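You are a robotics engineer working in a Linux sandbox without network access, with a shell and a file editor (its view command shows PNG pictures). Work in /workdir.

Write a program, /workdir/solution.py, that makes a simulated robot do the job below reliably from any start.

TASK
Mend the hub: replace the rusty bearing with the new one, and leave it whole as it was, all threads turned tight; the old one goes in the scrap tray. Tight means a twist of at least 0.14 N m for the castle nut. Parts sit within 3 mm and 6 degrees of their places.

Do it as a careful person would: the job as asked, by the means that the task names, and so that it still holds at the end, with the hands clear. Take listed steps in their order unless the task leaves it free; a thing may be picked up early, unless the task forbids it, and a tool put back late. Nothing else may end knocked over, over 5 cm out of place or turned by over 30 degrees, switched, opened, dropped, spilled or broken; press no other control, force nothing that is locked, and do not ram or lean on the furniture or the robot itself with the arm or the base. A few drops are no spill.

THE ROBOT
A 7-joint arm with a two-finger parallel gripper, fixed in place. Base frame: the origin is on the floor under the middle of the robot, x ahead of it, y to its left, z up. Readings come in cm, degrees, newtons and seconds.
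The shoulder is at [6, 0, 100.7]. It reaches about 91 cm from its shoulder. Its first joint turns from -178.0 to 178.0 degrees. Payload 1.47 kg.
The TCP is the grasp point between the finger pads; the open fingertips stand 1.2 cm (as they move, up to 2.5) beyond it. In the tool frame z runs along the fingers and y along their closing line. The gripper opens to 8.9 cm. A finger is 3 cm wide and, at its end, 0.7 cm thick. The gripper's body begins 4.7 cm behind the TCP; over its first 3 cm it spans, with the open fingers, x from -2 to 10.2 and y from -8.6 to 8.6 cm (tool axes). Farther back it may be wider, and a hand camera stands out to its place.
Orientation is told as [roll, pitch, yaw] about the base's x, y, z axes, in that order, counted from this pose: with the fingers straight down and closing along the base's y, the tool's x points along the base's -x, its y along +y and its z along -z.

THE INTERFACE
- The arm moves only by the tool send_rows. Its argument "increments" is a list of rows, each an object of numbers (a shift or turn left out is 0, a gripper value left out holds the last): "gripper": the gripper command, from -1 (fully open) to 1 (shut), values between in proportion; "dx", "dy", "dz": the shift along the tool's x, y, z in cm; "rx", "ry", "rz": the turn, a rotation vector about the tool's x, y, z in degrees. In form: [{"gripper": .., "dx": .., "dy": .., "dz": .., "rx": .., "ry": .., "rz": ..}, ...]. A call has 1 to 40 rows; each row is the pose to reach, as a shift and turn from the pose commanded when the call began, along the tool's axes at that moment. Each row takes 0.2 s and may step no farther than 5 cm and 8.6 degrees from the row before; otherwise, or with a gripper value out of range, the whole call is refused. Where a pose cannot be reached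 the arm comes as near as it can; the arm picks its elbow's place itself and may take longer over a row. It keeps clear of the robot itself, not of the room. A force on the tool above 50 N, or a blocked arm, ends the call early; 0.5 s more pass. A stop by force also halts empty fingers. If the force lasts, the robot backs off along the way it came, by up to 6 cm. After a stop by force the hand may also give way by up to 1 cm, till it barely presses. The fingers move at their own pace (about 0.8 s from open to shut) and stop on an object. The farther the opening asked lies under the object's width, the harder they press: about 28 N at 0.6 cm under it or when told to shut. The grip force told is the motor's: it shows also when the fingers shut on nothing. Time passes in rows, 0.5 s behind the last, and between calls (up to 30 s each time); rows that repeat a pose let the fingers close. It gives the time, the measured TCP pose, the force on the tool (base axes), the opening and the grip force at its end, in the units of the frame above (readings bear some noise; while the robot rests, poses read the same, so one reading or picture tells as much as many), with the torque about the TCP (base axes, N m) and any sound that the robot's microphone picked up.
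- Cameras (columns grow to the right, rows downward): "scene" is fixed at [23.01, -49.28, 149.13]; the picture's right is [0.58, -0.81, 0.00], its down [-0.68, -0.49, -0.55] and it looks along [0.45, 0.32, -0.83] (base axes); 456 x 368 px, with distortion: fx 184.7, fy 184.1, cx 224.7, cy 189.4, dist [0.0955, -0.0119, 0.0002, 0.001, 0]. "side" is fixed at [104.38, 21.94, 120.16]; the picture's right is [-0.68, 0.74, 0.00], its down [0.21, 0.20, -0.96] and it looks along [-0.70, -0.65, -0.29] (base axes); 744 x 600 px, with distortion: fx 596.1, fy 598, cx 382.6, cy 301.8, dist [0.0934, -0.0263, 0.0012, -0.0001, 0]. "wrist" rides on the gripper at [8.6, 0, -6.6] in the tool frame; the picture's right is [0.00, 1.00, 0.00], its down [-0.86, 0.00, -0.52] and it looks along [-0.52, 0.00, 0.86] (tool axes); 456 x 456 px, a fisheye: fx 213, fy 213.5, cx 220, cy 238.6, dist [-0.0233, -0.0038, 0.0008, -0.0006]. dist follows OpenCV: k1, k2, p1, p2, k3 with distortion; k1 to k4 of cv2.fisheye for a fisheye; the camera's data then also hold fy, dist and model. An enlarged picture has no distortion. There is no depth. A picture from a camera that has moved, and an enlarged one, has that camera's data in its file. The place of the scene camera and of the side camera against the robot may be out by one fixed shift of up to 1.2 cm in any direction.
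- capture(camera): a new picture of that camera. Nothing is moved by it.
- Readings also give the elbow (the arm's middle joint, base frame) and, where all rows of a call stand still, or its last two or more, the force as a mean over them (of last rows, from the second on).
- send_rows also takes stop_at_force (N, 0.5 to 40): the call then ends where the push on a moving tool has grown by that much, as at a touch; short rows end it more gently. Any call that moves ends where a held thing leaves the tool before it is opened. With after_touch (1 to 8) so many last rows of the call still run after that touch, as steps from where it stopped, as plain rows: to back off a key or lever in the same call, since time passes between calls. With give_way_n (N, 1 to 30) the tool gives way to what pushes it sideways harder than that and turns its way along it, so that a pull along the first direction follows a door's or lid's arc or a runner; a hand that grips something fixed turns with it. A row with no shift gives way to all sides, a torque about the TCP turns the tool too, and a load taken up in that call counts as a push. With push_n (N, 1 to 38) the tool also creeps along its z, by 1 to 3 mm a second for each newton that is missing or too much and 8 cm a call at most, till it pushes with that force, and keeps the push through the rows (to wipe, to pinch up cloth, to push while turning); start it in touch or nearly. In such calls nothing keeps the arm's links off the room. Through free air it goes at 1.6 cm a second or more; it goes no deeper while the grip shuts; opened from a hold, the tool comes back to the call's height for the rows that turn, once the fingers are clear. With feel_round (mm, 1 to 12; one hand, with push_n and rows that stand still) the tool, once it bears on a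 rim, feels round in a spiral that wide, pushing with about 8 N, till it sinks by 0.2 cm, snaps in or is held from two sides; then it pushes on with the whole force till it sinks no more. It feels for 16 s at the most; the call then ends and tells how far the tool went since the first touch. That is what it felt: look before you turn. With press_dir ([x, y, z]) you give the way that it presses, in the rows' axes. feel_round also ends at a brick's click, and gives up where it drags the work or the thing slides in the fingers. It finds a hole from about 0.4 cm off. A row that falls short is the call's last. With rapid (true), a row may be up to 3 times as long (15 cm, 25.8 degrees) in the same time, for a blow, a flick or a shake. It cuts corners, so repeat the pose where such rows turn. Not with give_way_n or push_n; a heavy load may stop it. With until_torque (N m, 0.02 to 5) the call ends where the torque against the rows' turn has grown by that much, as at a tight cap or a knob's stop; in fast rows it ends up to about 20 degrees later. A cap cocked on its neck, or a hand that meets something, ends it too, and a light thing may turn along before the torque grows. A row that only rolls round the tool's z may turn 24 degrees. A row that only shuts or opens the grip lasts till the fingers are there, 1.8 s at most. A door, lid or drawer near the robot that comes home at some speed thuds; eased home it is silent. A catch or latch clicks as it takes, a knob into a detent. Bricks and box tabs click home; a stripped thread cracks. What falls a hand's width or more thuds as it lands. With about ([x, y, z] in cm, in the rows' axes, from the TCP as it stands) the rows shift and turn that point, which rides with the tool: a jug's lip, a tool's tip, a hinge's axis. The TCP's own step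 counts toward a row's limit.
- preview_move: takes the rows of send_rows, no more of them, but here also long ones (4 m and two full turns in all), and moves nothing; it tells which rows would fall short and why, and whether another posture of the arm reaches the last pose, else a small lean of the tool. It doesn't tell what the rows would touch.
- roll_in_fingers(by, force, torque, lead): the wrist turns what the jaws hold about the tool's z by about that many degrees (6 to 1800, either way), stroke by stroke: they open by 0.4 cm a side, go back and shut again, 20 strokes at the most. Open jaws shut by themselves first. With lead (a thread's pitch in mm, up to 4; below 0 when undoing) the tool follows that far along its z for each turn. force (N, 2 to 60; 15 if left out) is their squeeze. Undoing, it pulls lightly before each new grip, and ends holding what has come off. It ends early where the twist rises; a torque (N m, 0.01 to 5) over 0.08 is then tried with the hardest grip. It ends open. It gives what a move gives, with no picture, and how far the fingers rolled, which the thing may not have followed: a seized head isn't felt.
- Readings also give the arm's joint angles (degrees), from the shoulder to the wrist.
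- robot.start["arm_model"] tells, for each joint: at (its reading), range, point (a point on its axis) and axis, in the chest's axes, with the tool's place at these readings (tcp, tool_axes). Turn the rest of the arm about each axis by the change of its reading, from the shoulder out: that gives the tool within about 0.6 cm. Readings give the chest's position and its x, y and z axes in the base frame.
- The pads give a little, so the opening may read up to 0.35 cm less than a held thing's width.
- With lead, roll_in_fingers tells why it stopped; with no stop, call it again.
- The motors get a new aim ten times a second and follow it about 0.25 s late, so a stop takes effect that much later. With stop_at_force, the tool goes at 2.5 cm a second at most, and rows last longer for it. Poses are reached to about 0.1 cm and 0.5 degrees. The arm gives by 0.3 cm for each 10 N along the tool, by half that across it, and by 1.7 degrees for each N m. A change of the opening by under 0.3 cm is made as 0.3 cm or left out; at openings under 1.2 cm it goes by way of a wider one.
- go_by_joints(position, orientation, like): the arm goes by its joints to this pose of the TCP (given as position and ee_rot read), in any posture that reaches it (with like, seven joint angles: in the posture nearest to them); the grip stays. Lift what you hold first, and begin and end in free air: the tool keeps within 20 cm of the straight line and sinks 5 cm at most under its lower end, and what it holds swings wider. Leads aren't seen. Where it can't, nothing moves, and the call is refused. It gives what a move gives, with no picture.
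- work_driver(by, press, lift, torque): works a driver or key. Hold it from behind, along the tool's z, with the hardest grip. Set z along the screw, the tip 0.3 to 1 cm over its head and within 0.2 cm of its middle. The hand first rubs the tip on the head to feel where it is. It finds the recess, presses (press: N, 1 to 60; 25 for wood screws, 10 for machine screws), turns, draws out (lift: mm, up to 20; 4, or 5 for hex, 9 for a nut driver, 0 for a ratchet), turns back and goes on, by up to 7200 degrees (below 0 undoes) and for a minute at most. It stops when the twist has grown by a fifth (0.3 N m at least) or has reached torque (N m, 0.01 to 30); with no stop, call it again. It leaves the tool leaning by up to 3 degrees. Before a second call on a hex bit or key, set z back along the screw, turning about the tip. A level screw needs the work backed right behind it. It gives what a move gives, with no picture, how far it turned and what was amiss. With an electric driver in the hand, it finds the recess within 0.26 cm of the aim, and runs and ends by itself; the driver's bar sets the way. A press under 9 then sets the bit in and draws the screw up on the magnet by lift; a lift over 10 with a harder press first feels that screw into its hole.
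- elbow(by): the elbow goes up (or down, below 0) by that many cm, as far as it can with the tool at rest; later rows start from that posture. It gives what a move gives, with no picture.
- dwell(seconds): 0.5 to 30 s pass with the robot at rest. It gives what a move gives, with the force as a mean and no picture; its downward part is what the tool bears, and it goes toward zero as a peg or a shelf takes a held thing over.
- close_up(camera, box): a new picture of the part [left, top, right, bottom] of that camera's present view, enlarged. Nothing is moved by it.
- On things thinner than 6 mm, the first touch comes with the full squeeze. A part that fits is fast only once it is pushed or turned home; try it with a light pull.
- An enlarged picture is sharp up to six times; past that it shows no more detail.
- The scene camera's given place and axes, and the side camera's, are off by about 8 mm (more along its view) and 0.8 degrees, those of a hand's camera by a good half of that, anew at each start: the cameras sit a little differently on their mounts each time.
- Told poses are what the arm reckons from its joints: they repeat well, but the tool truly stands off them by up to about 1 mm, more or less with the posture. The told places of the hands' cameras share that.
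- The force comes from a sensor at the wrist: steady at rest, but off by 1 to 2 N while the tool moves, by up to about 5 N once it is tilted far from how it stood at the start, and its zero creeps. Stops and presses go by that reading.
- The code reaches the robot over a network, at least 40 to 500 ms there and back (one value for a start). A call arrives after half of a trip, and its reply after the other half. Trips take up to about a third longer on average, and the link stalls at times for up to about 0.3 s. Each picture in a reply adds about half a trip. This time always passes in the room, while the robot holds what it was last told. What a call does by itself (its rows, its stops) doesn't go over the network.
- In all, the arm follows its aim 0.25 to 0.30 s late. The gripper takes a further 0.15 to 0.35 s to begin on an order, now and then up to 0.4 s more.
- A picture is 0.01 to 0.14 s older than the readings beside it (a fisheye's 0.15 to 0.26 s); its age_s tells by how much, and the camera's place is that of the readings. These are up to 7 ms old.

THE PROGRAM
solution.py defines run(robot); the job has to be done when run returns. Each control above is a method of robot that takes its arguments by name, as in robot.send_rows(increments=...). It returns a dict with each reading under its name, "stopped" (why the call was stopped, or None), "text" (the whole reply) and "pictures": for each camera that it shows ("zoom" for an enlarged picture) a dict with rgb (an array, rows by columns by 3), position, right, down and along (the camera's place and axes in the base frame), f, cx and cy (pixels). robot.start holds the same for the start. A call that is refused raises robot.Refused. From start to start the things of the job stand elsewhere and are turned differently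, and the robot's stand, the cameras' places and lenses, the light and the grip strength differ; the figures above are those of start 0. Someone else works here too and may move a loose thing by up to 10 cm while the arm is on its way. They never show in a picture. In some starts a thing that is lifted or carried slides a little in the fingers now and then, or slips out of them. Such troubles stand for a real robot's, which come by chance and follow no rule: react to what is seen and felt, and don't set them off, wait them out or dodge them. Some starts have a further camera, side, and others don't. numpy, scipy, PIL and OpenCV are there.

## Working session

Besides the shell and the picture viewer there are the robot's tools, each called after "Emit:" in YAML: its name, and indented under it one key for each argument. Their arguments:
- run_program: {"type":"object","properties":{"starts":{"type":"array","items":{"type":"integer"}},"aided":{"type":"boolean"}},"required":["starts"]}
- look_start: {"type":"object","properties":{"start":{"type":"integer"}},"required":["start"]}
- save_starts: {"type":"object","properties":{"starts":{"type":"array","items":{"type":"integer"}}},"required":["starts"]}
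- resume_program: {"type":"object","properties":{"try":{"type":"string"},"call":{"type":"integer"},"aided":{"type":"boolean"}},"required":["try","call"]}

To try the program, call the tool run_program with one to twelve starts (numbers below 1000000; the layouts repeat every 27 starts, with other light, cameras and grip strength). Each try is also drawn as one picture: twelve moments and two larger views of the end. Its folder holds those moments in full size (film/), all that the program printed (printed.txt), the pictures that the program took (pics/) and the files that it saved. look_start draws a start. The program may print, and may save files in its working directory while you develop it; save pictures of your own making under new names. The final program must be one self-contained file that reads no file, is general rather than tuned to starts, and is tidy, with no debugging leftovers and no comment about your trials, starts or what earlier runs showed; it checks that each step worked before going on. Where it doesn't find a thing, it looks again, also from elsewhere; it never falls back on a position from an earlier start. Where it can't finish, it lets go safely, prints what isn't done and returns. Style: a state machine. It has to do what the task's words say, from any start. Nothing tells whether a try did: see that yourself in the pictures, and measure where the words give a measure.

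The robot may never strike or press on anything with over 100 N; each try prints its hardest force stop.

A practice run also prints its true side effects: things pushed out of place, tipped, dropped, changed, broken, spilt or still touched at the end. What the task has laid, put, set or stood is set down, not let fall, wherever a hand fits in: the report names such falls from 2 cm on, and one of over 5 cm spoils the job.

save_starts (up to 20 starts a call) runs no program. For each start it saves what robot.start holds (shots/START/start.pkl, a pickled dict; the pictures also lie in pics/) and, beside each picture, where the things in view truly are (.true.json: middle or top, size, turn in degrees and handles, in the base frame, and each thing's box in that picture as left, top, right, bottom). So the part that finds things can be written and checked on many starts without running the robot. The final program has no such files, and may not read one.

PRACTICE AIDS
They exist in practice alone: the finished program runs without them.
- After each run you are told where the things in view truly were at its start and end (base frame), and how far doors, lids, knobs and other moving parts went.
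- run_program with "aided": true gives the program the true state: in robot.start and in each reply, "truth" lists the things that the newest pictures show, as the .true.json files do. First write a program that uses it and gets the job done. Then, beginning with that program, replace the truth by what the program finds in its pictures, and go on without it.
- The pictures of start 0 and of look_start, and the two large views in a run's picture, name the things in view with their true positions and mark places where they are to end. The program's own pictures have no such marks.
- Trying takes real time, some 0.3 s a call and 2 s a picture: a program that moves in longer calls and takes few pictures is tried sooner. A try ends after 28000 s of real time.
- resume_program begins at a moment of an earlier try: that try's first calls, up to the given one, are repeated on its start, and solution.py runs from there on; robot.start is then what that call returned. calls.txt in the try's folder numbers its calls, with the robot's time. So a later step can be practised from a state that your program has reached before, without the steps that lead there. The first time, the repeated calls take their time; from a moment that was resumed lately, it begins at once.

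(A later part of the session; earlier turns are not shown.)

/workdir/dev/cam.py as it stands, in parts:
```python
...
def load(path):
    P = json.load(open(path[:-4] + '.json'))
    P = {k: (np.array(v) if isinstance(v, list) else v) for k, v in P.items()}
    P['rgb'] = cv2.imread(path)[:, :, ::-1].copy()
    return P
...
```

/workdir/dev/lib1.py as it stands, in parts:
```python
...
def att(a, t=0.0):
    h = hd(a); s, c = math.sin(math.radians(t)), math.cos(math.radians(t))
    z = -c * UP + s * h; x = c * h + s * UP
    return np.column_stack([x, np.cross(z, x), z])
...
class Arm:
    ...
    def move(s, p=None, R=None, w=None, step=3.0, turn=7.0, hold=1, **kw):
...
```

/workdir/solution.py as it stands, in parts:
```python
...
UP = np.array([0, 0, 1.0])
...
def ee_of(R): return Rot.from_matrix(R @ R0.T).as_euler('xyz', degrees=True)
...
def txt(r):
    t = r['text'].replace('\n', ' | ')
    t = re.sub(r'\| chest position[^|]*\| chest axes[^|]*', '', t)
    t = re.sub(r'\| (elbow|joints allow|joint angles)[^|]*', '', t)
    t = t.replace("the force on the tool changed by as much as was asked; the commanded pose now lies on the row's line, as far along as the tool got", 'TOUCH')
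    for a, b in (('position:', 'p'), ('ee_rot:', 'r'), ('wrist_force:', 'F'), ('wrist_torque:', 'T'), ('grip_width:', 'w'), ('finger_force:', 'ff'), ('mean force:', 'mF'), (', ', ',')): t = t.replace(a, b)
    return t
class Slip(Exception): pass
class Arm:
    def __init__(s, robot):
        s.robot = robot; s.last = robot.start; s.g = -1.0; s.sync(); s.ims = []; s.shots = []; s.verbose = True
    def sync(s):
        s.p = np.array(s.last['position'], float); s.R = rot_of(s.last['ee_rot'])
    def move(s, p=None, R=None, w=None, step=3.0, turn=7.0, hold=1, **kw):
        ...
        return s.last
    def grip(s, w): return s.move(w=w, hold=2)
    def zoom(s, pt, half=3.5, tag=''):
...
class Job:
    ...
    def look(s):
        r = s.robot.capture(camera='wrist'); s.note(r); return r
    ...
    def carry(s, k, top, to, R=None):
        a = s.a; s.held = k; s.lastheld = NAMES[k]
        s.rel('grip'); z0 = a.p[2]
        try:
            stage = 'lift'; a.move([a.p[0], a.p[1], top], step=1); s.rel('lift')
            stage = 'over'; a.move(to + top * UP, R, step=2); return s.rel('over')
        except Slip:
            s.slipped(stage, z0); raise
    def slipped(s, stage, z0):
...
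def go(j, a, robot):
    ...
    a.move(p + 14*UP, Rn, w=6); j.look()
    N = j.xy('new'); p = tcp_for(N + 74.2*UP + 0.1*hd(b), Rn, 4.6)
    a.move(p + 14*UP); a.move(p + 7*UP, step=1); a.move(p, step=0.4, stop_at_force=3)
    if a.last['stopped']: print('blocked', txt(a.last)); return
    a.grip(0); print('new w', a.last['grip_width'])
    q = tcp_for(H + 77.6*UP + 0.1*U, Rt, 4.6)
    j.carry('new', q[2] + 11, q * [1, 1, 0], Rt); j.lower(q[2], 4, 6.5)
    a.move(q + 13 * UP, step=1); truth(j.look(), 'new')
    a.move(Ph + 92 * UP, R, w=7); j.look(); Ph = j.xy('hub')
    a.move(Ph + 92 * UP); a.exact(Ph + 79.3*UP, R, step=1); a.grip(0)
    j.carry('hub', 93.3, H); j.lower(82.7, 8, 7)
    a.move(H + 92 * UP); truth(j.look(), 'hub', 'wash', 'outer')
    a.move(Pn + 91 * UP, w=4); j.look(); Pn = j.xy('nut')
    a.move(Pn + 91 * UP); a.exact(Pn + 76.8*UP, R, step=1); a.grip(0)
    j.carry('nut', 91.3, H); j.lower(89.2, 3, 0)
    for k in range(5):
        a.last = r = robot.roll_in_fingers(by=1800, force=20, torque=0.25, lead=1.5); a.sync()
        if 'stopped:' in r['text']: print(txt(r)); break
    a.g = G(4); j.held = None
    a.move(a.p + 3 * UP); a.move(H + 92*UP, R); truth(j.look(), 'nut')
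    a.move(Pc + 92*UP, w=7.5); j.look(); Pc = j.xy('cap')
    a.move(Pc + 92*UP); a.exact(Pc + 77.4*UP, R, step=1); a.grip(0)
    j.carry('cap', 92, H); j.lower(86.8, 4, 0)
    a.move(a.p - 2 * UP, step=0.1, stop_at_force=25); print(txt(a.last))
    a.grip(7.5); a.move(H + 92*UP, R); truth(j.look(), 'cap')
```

```bash
cd /workdir; cut -c1-220 runs/017_start1/calls.txt | sed -n 14,50p; python3 - <<'E'
import pickle
s=pickle.load(open('shots/1/start.pkl','rb'))
print(s.keys()); print(s['arm_model']); print(s['text'])
E
```

```text
14 25.2 s send_rows
15 25.4 s close_up
16 27.2 s send_rows
17 29.2 s send_rows
18 29.4 s capture
19 32.8 s send_rows
20 33.0 s capture
21 34.8 s send_rows
22 35.9 s send_rows
23 105.6 s roll_in_fingers
24 169.2 s roll_in_fingers
25 215.7 s roll_in_fingers
26 215.9 s close_up
27 217.4 s send_rows
28 217.6 s close_up
29 220.1 s send_rows
30 220.3 s close_up
31 223.1 s send_rows
32 225.8 s send_rows
33 226.0 s close_up
34 227.8 s send_rows
35 230.6 s send_rows
36 230.8 s capture
37 233.2 s send_rows
38 233.4 s capture
39 234.4 s send_rows
40 235.3 s send_rows
41 237.6 s send_rows
42 237.8 s close_up
43 239.3 s send_rows
44 239.5 s close_up
45 241.7 s send_rows
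46 241.9 s close_up
47 244.6 s send_rows
48 248.5 s send_rows
49 248.7 s close_up
50 250.9 s send_rows
dict_keys(['stopped', 'text', 't', 'position', 'ee_rot', 'wrist_force', 'wrist_torque', 'grip_width', 'finger_force', 'joint angles', 'elbow', 'chest position', 'chest axes', 'pictures', 'arm_model'])
{'at': [63.7, -0.08, 1.03, 93.15, -0.01, 86.91, -115.26], 'range': [[-175.0, 175.0], [-116.0, 118.0], [-175.0, 175.0], [-3.0, 181.0], [-175.0, 175.0], [-95.0, 178.0], [-175.0, 175.0]], 'point': [[6.0, 0.0, 0.0], [6.0, 0.0, 0.0], [5.98, -0.03, 29.3], [8.22, 4.71, 29.31], [23.0, 36.02, 35.21], [23.0, 36.02, 35.21], [26.25, 42.89, 25.51]], 'axis': [[0.0, 0.0, 1.0], [-0.8965, 0.4431, 0.0], [-0.0006, -0.0012, 1.0], [-0.9043, 0.427, 0.0], [0.4263, 0.903, -0.0537], [-0.9043, 0.427, -0.0002], [0.0002, 0.0001, -1.0]], 'slides': [False, False, False, False, False, False, False], 'tcp': [26.25, 42.89, 10.53], 'tool_axes': [[-1.0, 0.0002, -0.0002], [0.0002, 1.0, 0.0001], [0.0002, 0.0001, -1.0]]}
t: 0.0
position: [26.27, 42.87, 111.22]
ee_rot: [0.0, 0.0, 0.0]
wrist_force: [0.0, 0.0, 0.0]
wrist_torque: [0.0, 0.0, 0.0]
grip_width: 8.88
finger_force: 0.0
joint angles: [63.7, -0.1, 1.0, 93.2, 0.0, 86.9, -115.3]
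elbow: [8.2, 4.69, 130.0]
chest position: [0.01, -0.0, 100.7]
chest axes: [[1.0, -0.0004, 0.0], [0.0004, 1.0, 0.0], [0.0, 0.0, 1.0]]
```

```bash
cd /workdir; cp solution.py dev/hack17.py; cat dev/lib1.py > solution.py; cat >> solution.py <<'E'
def run(robot):
    a = Arm(robot); a.g = 1
    print(robot.start['text'])
    a.move([a.p[0], a.p[1], 91.5]); print(a.last['text'])
    a.move(a.p, att(1)); print(a.last['text'])
    r = robot.capture(camera='wrist')
E
```

```text
(no output)
```

Emit:
resume_program:
  try: "017_start1"
  call: 25
  aided: true

```text
start 1: the program ran to its end; ended at 220 s after 3 calls; force stops 0; side effects: th nut is still touched; picture: runs/018_start1/film.png
truly, at the start (base frame, cm): new bearing middle [47.9, 24.8, 74.8], turned -8.0 degrees; flanged hub body middle [63.0, 25.0, 80.6], turned -90.0 degrees; dust cap middle [63.0, 25.0, 85.5], turned -90.0 degrees; scrap top [59.1, 4.2, 74.4], turned -163.0 degrees; copper head gasket middle [41.0, 49.0, 74.1], turned -80.0 degrees
truly, at the end (base frame, cm): new bearing middle [47.9, 24.8, 74.8], turned -8.0 degrees; flanged hub body middle [62.9, 24.9, 80.6], turned -90.0 degrees; outer bearing middle [63.0, 24.9, 84.0], turned -90.0 degrees; spindle washer middle [63.0, 24.9, 85.0], turned -90.0 degrees; toothed lock washer middle [63.0, 24.9, 85.3], turned -90.0 degrees; castle nut middle [63.0, 25.1, 89.4], turned -37.0 degrees; dust cap middle [31.9, 37.9, 76.2], turned -90.0 degrees; scrap top [59.1, 4.2, 74.4], turned -163.0 degrees; scrap tray middle [59.1, 4.2, 75.5], turned -163.0 degrees; leaflet middle [90.1, 27.8, 87.3], turned -83.0 degrees; finned cylinder middle [37.0, 15.0, 77.3], turned 0.0 degrees; copper head gasket middle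 [41.0, 49.0, 74.1], turned -80.0 degrees
t: 215.7
position: [62.96, 24.93, 89.78]
ee_rot: [-0.5, -0.5, 19.8]
wrist_force: [0.0, 0.5, -0.1]
wrist_torque: [-0.07, 0.01, -0.01]
grip_width: 2.4
finger_force: 27.8
joint angles: [-3.7, 38.4, 38.1, 82.7, -25.2, 67.0, -161.7]
elbow: [27.57, 1.81, 121.11]
chest position: [0.01, -0.0, 100.7]
chest axes: [[1.0, 0.0, 0.0], [0.0, 1.0, 0.0], [0.0, 0.0, 1.0]]
fingers rolled: -540.0
strokes: 4
stopped: it has come off its thread and is still held
M [62.96 24.93 91.5 ]  t: 216.9 | p [62.97,24.96,91.57] | r [-0.5,-0.5,19.8] | F [0.0,0.8,0.1] | T [-0.12,0.0,-0.01] | w 2.4 | ff 27.7 
t: 216.9
position: [62.97, 24.96, 91.57]
ee_rot: [-0.5, -0.5, 19.8]
wrist_force: [0.0, 0.8, 0.1]
wrist_torque: [-0.12, 0.0, -0.01]
grip_width: 2.4
finger_force: 27.7
joint angles: [-3.6, 37.5, 38.5, 81.0, -24.5, 69.3, -162.2]
elbow: [27.3, 1.9, 121.39]
joints allow a turn about the tool's z of: [360.0, -20.0]
chest position: [0.01, -0.0, 100.7]
chest axes: [[1.0, 0.0, 0.0], [0.0, 1.0, 0.0], [0.0, 0.0, 1.0]]
M [62.96 24.93 91.5 ]  t: 219.8 | p [62.92,25.01,91.51] | r [-0.5,-0.4,53.6] | F [0.5,0.5,-0.3] | T [-0.09,0.05,-0.01] | w 2.4 | ff 27.7 | out of reach,approached as far as the arm can: row 6 (row 6: joint 7 at its end (1 is at the shoulder); short by 0.0 cm and 7.0 degrees) 
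t: 219.8
position: [62.92, 25.01, 91.51]
ee_rot: [-0.5, -0.4, 53.6]
wrist_force: [0.5, 0.5, -0.3]
wrist_torque: [-0.09, 0.05, -0.01]
grip_width: 2.4
finger_force: 27.7
joint angles: [-19.4, 84.5, 107.8, 76.7, -89.2, 108.2, -175.4]
elbow: [34.99, -4.91, 105.08]
out of reach, approached as far as the arm can: row 6 (row 6: joint 7 at its end (1 is at the shoulder); short by 0.0 cm and 7.0 degrees)
joints allow a turn about the tool's z of: [350.0, 0.0]
chest position: [0.01, -0.0, 100.7]
chest axes: [[1.0, 0.0, 0.0], [0.0, 1.0, 0.0], [0.0, 0.0, 1.0]]
```

```bash
cd /workdir; python3 - <<'E'
s=open('dev/hack17.py').read()
s=s.replace("""    def grip(s, w):""","""    def unwind(s, R):
        rz = Rot.from_matrix(s.R.T @ R).as_rotvec(degrees=True)[2]; j7 = s.last['joint angles'][6]
        rz = min((rz, rz + 360, rz - 360), key=lambda x: abs(j7 + x))
        n = math.ceil(abs(rz) / 20)
        s.last = s.robot.send_rows(increments=[dict(gripper=s.g, rz=rz * i / n) for i in range(1, n + 1)]); s.sync()
        if 'left the tool' in s.last['text']: raise Slip()
    def grip(s, w):""")
s=s.replace("stage = 'over'; a.move(to + top * UP, R, step=2)","stage = 'over'\n            if k == 'nut' and R is not None: a.unwind(R)\n            a.move(to + top * UP, R, step=2)")
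s=s.replace("a.move(a.p + 3 * UP); a.move(H + 92*UP, R)","a.move(a.p + 3 * UP); a.unwind(R); a.move(H + 92*UP, R)")
s=s.replace("""                s.sync()
                if 'left""","""                s.sync()
                if 'out of reach' in s.last['text']: print('EV REACH', np.round(p, 1), txt(s.last))
                if 'left""")
open('solution.py','w').write(s); open('dev/hack19.py','w').write(s)
E
grep -n "NAMES =" solution.py
```

```text
107:NAMES = dict(cap='dust cap', nut='castle nut', hub='flanged hub body', old='rusty bearing', new='new bearing')
```

Emit:
run_program:
  starts: [1,2,3,4,5,6]
  aided: true

```text
start 1: the program ran to its end; ended at 306 s after 75 calls; force stops 0; side effects: th hub is still touched; ts cylinder is still touched; picture: runs/019_start1/film.png
truly, at the start (base frame, cm): new bearing middle [47.9, 24.8, 74.8], turned -8.0 degrees; flanged hub body middle [63.0, 25.0, 80.6], turned -90.0 degrees; dust cap middle [63.0, 25.0, 85.5], turned -90.0 degrees; scrap top [59.1, 4.2, 74.4], turned -163.0 degrees; copper head gasket middle [41.0, 49.0, 74.1], turned -80.0 degrees
truly, at the end (base frame, cm): new bearing middle [47.9, 24.8, 74.8], turned -8.0 degrees; flanged hub body middle [44.9, 31.0, 77.3], turned -90.0 degrees; outer bearing middle [44.9, 31.1, 80.7], turned -90.0 degrees; spindle washer middle [44.9, 31.2, 81.7], turned -90.0 degrees; toothed lock washer middle [44.8, 31.2, 82.0], turned -90.0 degrees; castle nut middle [32.0, 28.2, 74.8], turned 90.0 degrees; dust cap middle [32.0, 37.9, 76.2], turned -90.0 degrees; rusty bearing middle [59.1, 4.2, 75.2], turned -88.0 degrees; scrap top [59.1, 4.2, 74.4], turned -163.0 degrees; finned cylinder middle [36.9, 14.9, 77.3], turned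 0.0 degrees; scrap tray middle [59.1, 4.2, 75.5], turned -163.0 degrees; copper head gasket middle [41.0, 49.0, 74.1], turned -80.0 degrees; leaflet middle [90.1, 27.8, 87.3], turned -83.0 degrees
t: 215.2 | p [62.99,24.94,89.59] | r [-0.1,0.8,19.9] | F [0.5,0.5,-0.1] | T [-0.08,0.07,0.0] | w 2.4 | ff 28.2 | fingers rolled: -540.0 | strokes: 4 | stopped: it has come off its thread and is still held
heading 80.0 1.1136645211720346
blocked t: 305.7 | p [48.2,24.01,77.07] | r [-0.2,52.2,-69.6] | F [0.8,-0.3,1.4] | T [-0.14,0.0,0.15] | w 5.96 | ff 0.1 | stopped in row 19: TOUCH
DONE

start 2: the program ran to its end; ended at 585 s after 139 calls; force stops 0; side effects: none; picture: runs/019_start2/film.png
truly, at the start (base frame, cm): new bearing middle [56.4, -12.6, 74.8], turned 94.0 degrees; flanged hub body middle [63.0, 5.0, 80.6], turned -90.0 degrees; dust cap middle [63.0, 5.0, 85.5], turned -90.0 degrees; scrap top [68.1, -23.1, 74.4], turned -99.0 degrees; finned cylinder middle [37.0, -5.0, 77.3], turned 0.0 degrees; copper head gasket middle [41.0, 29.0, 74.1], turned -80.0 degrees
truly, at the end (base frame, cm): new bearing middle [63.0, 5.0, 78.2], turned 73.0 degrees; flanged hub body middle [63.1, 5.0, 80.6], turned -90.0 degrees; dust cap middle [63.1, 5.0, 85.5], turned -90.0 degrees; rusty bearing middle [68.2, -23.1, 75.2], turned -90.0 degrees; scrap top [68.1, -23.1, 74.4], turned -99.0 degrees; leaflet middle [91.7, 9.3, 87.3], turned -91.0 degrees; finned cylinder middle [37.0, -5.0, 77.3], turned 0.0 degrees; scrap tray middle [68.1, -23.1, 75.5], turned -99.0 degrees; copper head gasket middle [41.0, 29.0, 74.1], turned -80.0 degrees
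t: 222.8 | p [62.96,4.98,89.86] | r [0.8,0.0,-9.9] | F [0.2,0.3,-0.5] | T [-0.05,0.04,0.0] | w 2.4 | ff 27.9 | fingers rolled: -540.0 | strokes: 4 | stopped: it has come off its thread and is still held
heading 35.0 -2.65
new w 4.4
   T new bearing [63.0, 5.0, 78.2] 73.0 0 [77.4, 79.0]
   T flanged hub body [63.1, 5.0, 80.6] -90.0 0 [77.4, 83.9]
   T outer bearing [63.0, 5.0, 84.0] -91.0 0 [83.2, 84.9]
   T spindle washer [63.0, 5.0, 85.0] -91.0 0 [84.9, 85.2]
   T toothed lock washer [63.0, 5.0, 85.3] -91.0 0 [85.2, 85.4]
t: 546.4 | p [63.02,5.04,88.4] | r [0.3,-0.1,-123.5] | F [0.1,0.2,0.1] | mF [-0.15,0.46,0.12] | T [-0.04,0.02,-0.01] | w 3.64 | ff 0.1 | fingers rolled: 233.0 | strokes: 4 | stopped: the twist at the wrist rose to the torque asked for
   T castle nut [63.0, 5.0, 86.3] -91.0 0 [85.5, 87.1]
t: 581.0 | p [63.25,5.02,85.93] | r [0.2,0.6,179.8] | F [-3.0,-1.9,17.4] | T [-0.07,0.04,-0.02] | w 5.48 | ff 27.6 | heard: snap
   T dust cap [63.1, 5.0, 85.5] -90.0 0 [83.3, 87.7]
DONE

start 3: the program ran to its end; ended at 586 s after 142 calls; force stops 0; side effects: none; picture: runs/019_start3/film.png
truly, at the start (base frame, cm): new bearing middle [45.3, -53.9, 74.8], turned 53.0 degrees; flanged hub body middle [58.7, -44.5, 80.6], turned -135.0 degrees; dust cap middle [58.7, -44.5, 85.5], turned -135.0 degrees; scrap top [33.1, -60.2, 74.4], turned -139.0 degrees; finned cylinder middle [33.2, -33.3, 77.3], turned -45.0 degrees
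truly, at the end (base frame, cm): new bearing middle [58.7, -44.6, 78.2], turned 66.0 degrees; flanged hub body middle [58.8, -44.6, 80.6], turned -135.0 degrees; dust cap middle [58.8, -44.6, 85.5], turned -135.0 degrees; rusty bearing middle [33.4, -60.3, 75.2], turned -135.0 degrees; scrap top [33.1, -60.2, 74.4], turned -139.0 degrees; leaflet middle [75.9, -56.0, 87.3], turned -135.0 degrees; finned cylinder middle [33.2, -33.3, 77.3], turned -45.0 degrees; scrap tray middle [33.1, -60.2, 75.5], turned -139.0 degrees; copper head gasket middle [60.1, -12.0, 74.1], turned -125.0 degrees
t: 229.9 | p [58.57,-44.61,89.68] | r [0.1,-1.2,-53.7] | F [0.5,-0.3,0.0] | T [0.05,0.1,0.0] | w 2.41 | ff 27.3 | fingers rolled: -720.0 | strokes: 5 | stopped: it has come off its thread and is still held
EV slide nut over [-0.11 -0.21  0.01  0.4  -1.  ] t 237.9 w 2.41
heading -5.0 -2.95
new w 4.4
   T new bearing [58.7, -44.5, 78.2] 66.0 0 [77.4, 79.0]
   T flanged hub body [58.8, -44.6, 80.6] -135.0 0 [77.4, 83.9]
   T outer bearing [58.7, -44.6, 84.0] -136.0 0 [83.2, 84.9]
   T spindle washer [58.6, -44.6, 85.0] -135.0 0 [84.9, 85.2]
   T toothed lock washer [58.6, -44.6, 85.3] -135.0 0 [85.2, 85.4]
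EV slide nut over [-0.01 -0.06  0.22  0.    0.  ] t 382.6 w 2.41
t: 547.8 | p [58.56,-44.74,89.12] | r [0.8,-0.8,45.8] | F [0.0,-0.6,0.7] | mF [-0.23,-0.78,0.83] | T [0.11,0.02,0.01] | w 3.51 | ff 0.1 | fingers rolled: 308.0 | strokes: 4 | stopped: the twist at the wrist rose to the torque asked for
   T castle nut [58.7, -44.5, 86.3] 82.0 0 [85.5, 87.1]
t: 582.4 | p [58.82,-44.71,86.4] | r [0.0,0.8,135.0] | F [-5.3,2.8,18.8] | T [0.15,0.15,0.03] | w 5.48 | ff 27.7 | heard: snap
   T dust cap [58.8, -44.6, 85.5] -135.0 0 [83.3, 87.7]
DONE

start 4: the program ran to its end; ended at 558 s after 141 calls; force stops 0; side effects: none; picture: runs/019_start4/film.png
truly, at the start (base frame, cm): new bearing middle [35.8, -45.8, 74.8], turned 92.0 degrees; flanged hub body middle [62.2, -33.9, 80.6], turned -135.0 degrees; dust cap middle [62.2, -33.9, 85.5], turned -135.0 degrees; scrap top [49.2, -53.6, 74.4], turned -132.0 degrees; finned cylinder middle [36.8, -22.6, 77.3], turned -45.0 degrees
truly, at the end (base frame, cm): new bearing middle [62.3, -33.9, 78.2], turned 103.0 degrees; flanged hub body middle [62.3, -33.9, 80.6], turned -135.0 degrees; dust cap middle [62.3, -33.9, 85.5], turned -135.0 degrees; rusty bearing middle [49.3, -53.6, 75.2], turned -135.0 degrees; scrap top [49.2, -53.6, 74.4], turned -132.0 degrees; scrap tray middle [49.2, -53.6, 75.5], turned -132.0 degrees; finned cylinder middle [36.8, -22.6, 77.3], turned -45.0 degrees; leaflet middle [77.4, -60.7, 87.3], turned -138.0 degrees; copper head gasket middle [63.7, -1.4, 74.1], turned -125.0 degrees
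t: 208.1 | p [62.23,-33.93,89.94] | r [-0.7,-0.1,-44.7] | F [0.2,-0.2,-0.4] | T [0.03,0.01,0.01] | w 2.42 | ff 27.5 | fingers rolled: -540.0 | strokes: 4 | stopped: it has come off its thread and is still held
heading 0.0 -3.0
new w 4.49
   T new bearing [62.3, -33.9, 78.2] 103.0 0 [77.4, 79.0]
   T flanged hub body [62.3, -34.0, 80.6] -135.0 0 [77.4, 83.9]
   T outer bearing [62.2, -34.0, 84.0] -135.0 0 [83.2, 84.9]
   T spindle washer [62.2, -34.0, 85.0] -134.0 0 [84.9, 85.2]
   T toothed lock washer [62.2, -34.0, 85.3] -134.0 0 [85.2, 85.4]
t: 521.1 | p [62.19,-33.98,88.4] | r [-0.6,-0.1,-166.5] | F [0.1,-0.2,0.1] | mF [0.03,-0.25,0.24] | T [0.02,-0.02,0.01] | w 3.63 | ff 0.1 | fingers rolled: 231.0 | strokes: 4 | stopped: the twist at the wrist rose to the torque asked for
   T castle nut [62.2, -33.9, 86.3] 45.0 0 [85.5, 87.1]
t: 554.2 | p [62.34,-34.03,86.2] | r [0.1,0.8,135.0] | F [-2.5,-1.3,18.6] | T [0.01,-0.01,0.03] | w 5.5 | ff 28.0 | heard: snap
   T dust cap [62.3, -33.9, 85.5] -135.0 0 [83.3, 87.7]
DONE

start 5: the program ran to its end; ended at 432 s after 138 calls; force stops 0; side effects: none; picture: runs/019_start5/film.png
truly, at the start (base frame, cm): new bearing middle [55.9, -35.7, 74.8], turned -148.0 degrees; flanged hub body middle [65.8, -30.4, 80.6], turned -135.0 degrees; dust cap middle [65.8, -30.4, 85.5], turned -135.0 degrees; scrap top [44.4, -42.9, 74.4], turned -145.0 degrees; scrap tray middle [44.4, -42.9, 75.5], turned -145.0 degrees; finned cylinder middle [40.3, -19.1, 77.3], turned -45.0 degrees
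truly, at the end (base frame, cm): new bearing middle [65.8, -30.4, 78.2], turned -137.0 degrees; flanged hub body middle [57.8, -14.0, 77.2], turned -133.0 degrees; outer bearing middle [57.7, -13.9, 80.9], turned -146.0 degrees; toothed lock washer middle [65.2, -0.7, 74.2], turned 97.0 degrees; castle nut middle [52.6, -22.2, 74.8], turned 179.0 degrees; dust cap middle [66.5, -18.5, 76.4], turned -117.0 degrees; rusty bearing middle [44.4, -42.9, 75.2], turned -136.0 degrees; scrap top [44.4, -42.9, 74.4], turned -145.0 degrees; finned cylinder middle [40.3, -19.1, 77.3], turned -45.0 degrees; copper head gasket middle [67.2, 2.2, 74.1], turned -125.0 degrees; scrap tray middle [44.4, -42.9, 75.5], turned -145.0 degrees; leaflet middle [77.8, -48.8, 87.3], turned -137.0 degrees
proached as far as the arm can: row 13 (row 13: joint 6,7 at its end (1 is at the shoulder); short by 1.0 cm and 0.0 degrees) 
EV REACH [ 65.8 -30.4  93.3] t: 340.6 | p [57.4,-14.15,90.56] | r [-0.5,0.4,135.4] | F [-0.3,0.2,-6.1] | T [-0.02,-0.06,-0.02] | w 5.47 | ff 27.8 | out of reach,approached as far as the arm can: row 1 (row 1: joint 6,7 at its end (1 is at the shoulder); short by 1.1 cm and 0.0 degrees) 
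EV REACH [ 65.8 -30.4  92. ] t: 351.8 | p [58.91,-17.33,83.66] | r [-0.8,0.7,135.6] | F [0.0,0.2,0.3] | T [-0.02,0.0,-0.01] | w 6.95 | ff 0.0 | out of reach,approached as far as the arm can: row 2 (row 2: joint 6,7 at its end (1 is at the shoulder); short by 1.9 cm and 0.0 degrees) 
   T flanged hub body [57.9, -14.0, 77.2] -133.0 0 [74.0, 80.5]
   T outer bearing [57.6, -14.0, 81.0] -140.0 24 [79.1, 82.8]
   T spindle washer [65.0, -15.9, 75.3] 45.0 139 [73.5, 77.2]
   T toothed lock washer [65.2, -0.7, 74.2] 97.0 180 [74.1, 74.4]
EV REACH [ 65.8 -30.4  91.3] t: 369.3 | p [56.49,-19.13,91.3] | r [-0.1,0.0,135.2] | F [-0.4,-0.1,-0.2] | T [0.01,-0.06,-0.01] | w 2.39 | ff 27.8 | out of reach,approached as far as the arm can: row 9 (row 9: joint 6,7 at its end (1 is at the shoulder); short by 1.1 cm and 0.0 degrees) 
t: 392.1 | p [56.5,-19.06,87.86] | r [0.2,-0.2,-44.6] | F [-0.2,0.0,0.4] | mF [-0.21,-0.01,0.36] | T [0.0,-0.02,-0.01] | w 0.0 | ff 22.5 | fingers rolled: 0.0 | strokes: 0 | stopped: the grip shut on nothing
EV REACH [ 65.8 -30.4  92. ] t: 397.2 | p [57.66,-20.56,91.09] | r [-0.3,0.1,135.0] | F [0.0,0.5,0.1] | T [-0.08,-0.01,-0.02] | w 4.01 | ff 0.0 | out of reach,approached as far as the arm can: row 1 (row 1: the arm is stretched; short by 1.0 cm and 0.0 degrees) 
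   T castle nut [52.6, -22.2, 74.8] 179.0 0 [74.0, 75.6]
EV REACH [ 65.8 -30.4  92. ] t: 416.1 | p [59.42,-14.93,91.99] | r [-0.1,0.3,134.9] | F [-0.3,0.1,-0.1] | T [-0.02,-0.04,-0.01] | w 5.47 | ff 28.1 | out of reach,approached as far as the arm can: row 9 (row 9: joint 6 at its end (1 is at the shoulder); short by 0.9 cm and 0.0 degrees) 
t: 428.3 | p [59.48,-14.99,84.51] | r [-0.1,0.6,135.0] | F [2.6,-1.8,10.5] | T [-0.06,0.08,0.02] | w 5.47 | ff 27.5 
EV REACH [ 65.8 -30.4  92. ] t: 431.9 | p [60.18,-17.11,84.94] | r [-0.3,0.2,134.7] | F [0.0,0.1,0.0] | T [-0.02,-0.02,-0.02] | w 7.49 | ff 0.2 | out of reach,approached as far as the arm can: row 2 (row 2: the arm is stretched; short by 2.7 cm and 0.0 degrees) 
   T dust cap [66.5, -18.5, 76.4] -117.0 173 [73.8, 79.1]
DONE

start 6: the program ran to its end; ended at 566 s after 141 calls; force stops 0; side effects: none; picture: runs/019_start6/film.png
truly, at the start (base frame, cm): new bearing middle [65.6, 17.2, 74.8], turned -65.0 degrees; flanged hub body middle [63.0, 30.0, 80.6], turned -90.0 degrees; dust cap middle [63.0, 30.0, 85.5], turned -90.0 degrees; scrap top [58.9, 5.8, 74.4], turned 85.0 degrees
truly, at the end (base frame, cm): new bearing middle [63.0, 30.0, 78.2], turned -47.0 degrees; flanged hub body middle [63.1, 30.1, 80.6], turned -90.0 degrees; dust cap middle [63.1, 30.1, 85.5], turned -90.0 degrees; rusty bearing middle [59.0, 5.8, 75.2], turned -89.0 degrees; scrap top [58.9, 5.8, 74.4], turned 85.0 degrees; leaflet middle [86.6, 36.6, 87.3], turned -81.0 degrees; scrap tray middle [58.9, 5.8, 75.5], turned 85.0 degrees; finned cylinder middle [37.0, 20.0, 77.3], turned 0.0 degrees; copper head gasket middle [41.0, 54.0, 74.1], turned -80.0 degrees
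t: 209.9 | p [63.09,29.93,89.9] | r [-0.7,0.4,20.4] | F [-0.9,0.4,-0.9] | T [-0.07,-0.11,0.01] | w 2.39 | ff 28.1 | fingers rolled: -540.0 | strokes: 4 | stopped: it has come off its thread and is still held
heading -35.0 -0.9603087480902742
new w 4.37
   T new bearing [63.0, 30.0, 78.2] -47.0 0 [77.4, 79.0]
   T flanged hub body [63.1, 30.1, 80.6] -90.0 0 [77.4, 83.9]
   T outer bearing [63.0, 30.0, 84.0] -89.0 0 [83.2, 84.9]
   T spindle washer [63.0, 29.9, 85.0] -90.0 0 [84.9, 85.2]
   T toothed lock washer [63.0, 29.9, 85.3] -90.0 0 [85.2, 85.4]
t: 527.9 | p [62.97,29.9,88.19] | r [-0.2,-0.3,-122.9] | F [-0.6,0.7,-0.5] | mF [-0.56,0.73,-0.55] | T [-0.11,-0.08,0.01] | w 3.64 | ff 0.1 | fingers rolled: 206.0 | strokes: 4 | stopped: the twist at the wrist rose to the torque asked for
   T castle nut [63.0, 30.0, 86.3] 89.0 0 [85.5, 87.1]
t: 561.7 | p [63.24,30.04,86.21] | r [-0.4,0.8,179.7] | F [-3.3,-2.2,16.2] | T [-0.23,0.02,0.02] | w 5.49 | ff 27.7 | heard: snap
   T dust cap [63.1, 30.1, 85.5] -90.0 0 [83.3, 87.7]
DONE
```

```bash
cd /workdir; cut -c1-330 runs/019_start5/printed.txt | head -20; python3 - <<'E'
import pickle
for i in range(27):
    s=pickle.load(open(f'shots/{i}/start.pkl','rb'))
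    print(i, s['position'], s['ee_rot'], s['joint angles'], list(s['pictures']))
E
```

```text
t: 213.5 | p [65.71,-30.48,89.8] | r [-0.5,0.5,-45.0] | F [-0.1,0.3,-0.4] | T [-0.04,-0.02,-0.02] | w 2.39 | ff 27.7 | fingers rolled: -530.0 | strokes: 4 | stopped: it has come off its thread and is still held
heading -20.0 -2.8
new w 4.48
   T new bearing [65.8, -30.4, 78.2] -137.0 0 [77.4, 79.0]
EV REACH [ 57.3 -13.4  92. ] t: 328.5 | p [57.52,-14.15,91.97] | r [0.1,2.8,134.9] | F [0.0,-0.1,0.2] | T [0.03,0.0,-0.01] | w 7.05 | ff 0.0 | out of reach,approached as far as the arm can: row 8 (row 8: joint 6,7 at its end (1 is at the shoulder); short by 0.8 cm and 3.0 degrees) 
EV REACH [ 57.3 -13.3  93.3] t: 339.1 | p [57.15,-13.31,90.47] | r [-0.2,0.0,135.4] | F [-0.1,0.0,-6.0] | T [0.0,-0.01,-0.01] | w 5.47 | ff 27.9 | out of reach,approached as far as the arm can: row 13 (row 13: joint 6,7 at its end (1 is at the shoulder); short by 1.0 cm and 0.0 degrees) 
EV REACH [ 65.8 -30.4  93.3] t: 340.6 | p [57.4,-14.15,90.56] | r [-0.5,0.4,135.4] | F [-0.3,0.2,-6.1] | T [-0.02,-0.06,-0.02] | w 5.47 | ff 27.8 | out of reach,approached as far as the arm can: row 1 (row 1: joint 6,7 at its end (1 is at the shoulder); short by 1.1 cm and 0.0 degrees) 
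EV REACH [ 65.8 -30.4  92. ] t: 351.8 | p [58.91,-17.33,83.66] | r [-0.8,0.7,135.6] | F [0.0,0.2,0.3] | T [-0.02,0.0,-0.01] | w 6.95 | ff 0.0 | out of reach,approached as far as the arm can: row 2 (row 2: joint 6,7 at its end (1 is at the shoulder); short by 1.9 cm and 0.0 degrees) 
   T flanged hub body [57.9, -14.0, 77.2] -133.0 0 [74.0, 80.5]
   T outer bearing [57.6, -14.0, 81.0] -140.0 24 [79.1, 82.8]
   T spindle washer [65.0, -15.9, 75.3] 45.0 139 [73.5, 77.2]
   T toothed lock washer [65.2, -0.7, 74.2] 97.0 180 [74.1, 74.4]
EV REACH [ 65.8 -30.4  91.3] t: 369.3 | p [56.49,-19.13,91.3] | r [-0.1,0.0,135.2] | F [-0.4,-0.1,-0.2] | T [0.01,-0.06,-0.01] | w 2.39 | ff 27.8 | out of reach,approached as far as the arm can: row 9 (row 9: joint 6,7 at its end (1 is at the shoulder); short by 1.1 cm and 0.0 degrees) 
t: 392.1 | p [56.5,-19.06,87.86] | r [0.2,-0.2,-44.6] | F [-0.2,0.0,0.4] | mF [-0.21,-0.01,0.36] | T [0.0,-0.02,-0.01] | w 0.0 | ff 22.5 | fingers rolled: 0.0 | strokes: 0 | stopped: the grip shut on nothing
EV REACH [ 65.8 -30.4  92. ] t: 397.2 | p [57.66,-20.56,91.09] | r [-0.3,0.1,135.0] | F [0.0,0.5,0.1] | T [-0.08,-0.01,-0.02] | w 4.01 | ff 0.0 | out of reach,approached as far as the arm can: row 1 (row 1: the arm is stretched; short by 1.0 cm and 0.0 degrees) 
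   T castle nut [52.6, -22.2, 74.8] 179.0 0 [74.0, 75.6]
EV REACH [ 65.8 -30.4  92. ] t: 416.1 | p [59.42,-14.93,91.99] | r [-0.1,0.3,134.9] | F [-0.3,0.1,-0.1] | T [-0.02,-0.04,-0.01] | w 5.47 | ff 28.1 | out of reach,approached as far as the arm can: row 9 (row 9: joint 6 at its end (1 is at the shoulder); short by 0.9 cm and 0.0 degrees) 
t: 428.3 | p [59.48,-14.99,84.51] | r [-0.1,0.6,135.0] | F [2.6,-1.8,10.5] | T [-0.06,0.08,0.02] | w 5.47 | ff 27.5 
EV REACH [ 65.8 -30.4  92. ] t: 431.9 | p [60.18,-17.11,84.94] | r [-0.3,0.2,134.7] | F [0.0,0.1,0.0] | T [-0.02,-0.02,-0.02] | w 7.49 | ff 0.2 | out of reach,approached as far as the arm can: row 2 (row 2: the arm is stretched; short by 2.7 cm and 0.0 degrees) 
   T dust cap [66.5, -18.5, 76.4] -117.0 173 [73.8, 79.1]
0 [39.01, 3.32, 108.07] [0.1, 0.0, 0.0] [74.8, -47.9, -43.9, 122.7, -31.0, 94.9, -141.0] ['scene', 'wrist', 'side']
1 [26.27, 42.87, 111.22] [0.0, 0.0, 0.0] [63.7, -0.1, 1.0, 93.2, 0.0, 86.9, -115.3] ['scene', 'wrist', 'side']
2 [44.41, 14.2, 113.31] [0.1, -0.1, -0.1] [92.5, -26.0, -54.5, 101.6, -21.0, 93.8, -140.5] ['scene', 'wrist', 'side']
3 [39.43, -26.09, 115.53] [0.0, 0.0, -0.1] [-37.4, -8.1, -0.5, 94.6, -0.1, 93.4, 142.2] ['scene', 'wrist', 'side']
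4 [19.1, -32.91, 108.58] [0.0, 0.0, 0.0] [-68.2, -23.9, -0.1, 120.7, -0.1, 83.2, 111.8] ['scene', 'wrist', 'side']
5 [29.3, -40.8, 112.05] [0.0, 0.1, -0.1] [-60.4, -0.6, 0.2, 92.4, -0.1, 88.2, 119.9] ['scene', 'wrist', 'side']
6 [37.52, -16.28, 115.43] [0.0, 0.0, -0.1] [-37.4, -21.5, 7.5, 107.0, 2.8, 94.3, 149.8] ['scene', 'wrist', 'side']
7 [38.5, -10.05, 114.01] [0.0, -0.1, 0.0] [-91.1, -44.0, 43.6, 110.2, 29.4, 102.9, 130.5] ['scene', 'wrist', 'side']
8 [39.5, 35.95, 106.21] [0.0, 0.0, 0.0] [45.2, 2.3, 1.9, 98.6, -0.1, 79.1, -132.9] ['scene', 'wrist', 'side']
9 [39.16, -0.47, 108.41] [0.1, 0.0, 0.0] [81.5, -57.7, -46.5, 120.7, -38.9, 103.2, -138.3] ['scene', 'wrist', 'side']
10 [24.51, -27.61, 111.32] [0.0, 0.0, 0.0] [-56.2, -27.3, 0.0, 118.8, 0.0, 88.6, 123.8] ['scene', 'wrist', 'side']
11 [-22.84, -42.1, 107.85] [0.0, 0.0, 0.1] [-124.4, 6.5, 0.0, 90.9, 0.0, 82.7, 55.6] ['scene', 'wrist', 'side']
12 [39.08, 2.25, 114.41] [-0.1, 0.2, -0.1] [86.1, -50.5, -43.7, 109.5, -34.1, 108.5, -137.1] ['scene', 'wrist', 'side']
13 [14.11, -43.53, 109.29] [-0.1, 0.0, 0.0] [-77.2, -6.9, -2.1, 103.8, -0.2, 82.9, 100.7] ['scene', 'wrist', 'side']
14 [48.12, -22.53, 111.69] [0.0, 0.0, 0.0] [-24.8, 0.8, -3.3, 91.4, 0.0, 87.8, 151.8] ['scene', 'wrist', 'side']
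15 [40.51, -1.49, 112.64] [0.0, 0.0, 0.0] [-89.8, -54.1, 46.6, 110.7, 38.4, 108.3, 136.0] ['scene', 'wrist', 'side']
16 [40.43, 1.47, 115.56] [0.1, -0.2, -0.2] [78.1, -42.5, -44.1, 106.3, -29.2, 104.8, -145.5] ['scene', 'wrist', 'side']
17 [11.27, -36.63, 107.15] [0.0, 0.0, 0.0] [-81.7, -21.1, -0.1, 120.7, 0.0, 80.4, 98.2] ['scene', 'wrist', 'side']
18 [38.18, 8.81, 115.59] [0.0, -0.1, 0.0] [81.0, -39.0, -39.6, 108.4, -24.4, 102.4, -137.3] ['scene', 'wrist', 'side']
19 [36.06, 25.02, 110.6] [0.0, 0.0, 0.0] [43.0, -16.5, -2.6, 111.1, -0.8, 85.4, -139.5] ['scene', 'wrist', 'side']
20 [37.57, -10.94, 106.86] [0.0, -0.1, -0.1] [-82.9, -44.6, 42.9, 125.0, 28.6, 90.7, 131.1] ['scene', 'wrist', 'side']
21 [45.11, -23.17, 113.9] [0.0, 0.0, -0.1] [-29.5, -3.0, -1.1, 92.0, 0.0, 90.9, 149.5] ['scene', 'wrist', 'side']
22 [37.68, 10.6, 111.21] [0.0, 0.0, 0.0] [68.2, -35.2, -33.8, 117.9, -18.7, 92.4, -141.2] ['scene', 'wrist', 'side']
23 [16.64, -43.83, 115.59] [0.0, 0.0, 0.0] [-76.5, -2.7, 0.1, 88.8, 0.1, 93.9, 103.6] ['scene', 'wrist', 'side']
24 [40.65, -14.07, 114.03] [0.1, 0.1, -0.1] [-35.1, -18.6, 10.1, 106.9, 3.3, 91.6, 154.7] ['scene', 'wrist', 'side']
25 [19.81, -42.28, 112.64] [0.0, 0.1, 0.3] [-68.1, -5.4, -3.5, 96.7, -0.4, 88.7, 108.1] ['scene', 'wrist', 'side']
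26 [42.63, 0.41, 108.38] [0.0, 0.0, -0.1] [77.5, -45.1, -50.6, 116.7, -33.3, 94.8, -146.3] ['scene', 'wrist', 'side']
```

```bash
cd /workdir; python3 - <<'E'
s=open('dev/hack19.py').read()
s=s.replace("class Slip(Exception): pass","""class Slip(Exception): pass
LOG = open('log.txt', 'w')
import builtins
def print(*a): builtins.print(*a, file=LOG, flush=True)""")
s=s.replace("""    a.move(Ph + 92 * UP, R, w=7); j.look(); Ph""","""    a.move(H - 25 * U + 108 * UP, att(A, 52)); print('joints', a.last['joint angles'])
    a.last = robot.go_by_joints(position=list(H - 25 * U + 108 * UP), orientation=list(ee_of(att(A, 20))), like=[az, 0, 0, 100, 0, 60, 0]); a.sync(); print('joints', a.last['joint angles'])
    a.move(Ph + 92 * UP, R, w=7); j.look(); Ph""")
s=s.replace("if 'out of reach' in s.last['text']: print('EV REACH', np.round(p, 1), txt(s.last))","if 'out of reach' in s.last['text']: print('EV REACH', np.round(p, 1), txt(s.last), s.last['joint angles']); raise Slip()")
open('solution.py','w').write(s); open('dev/hack20.py','w').write(s)
E
```

```text
(no output)
```

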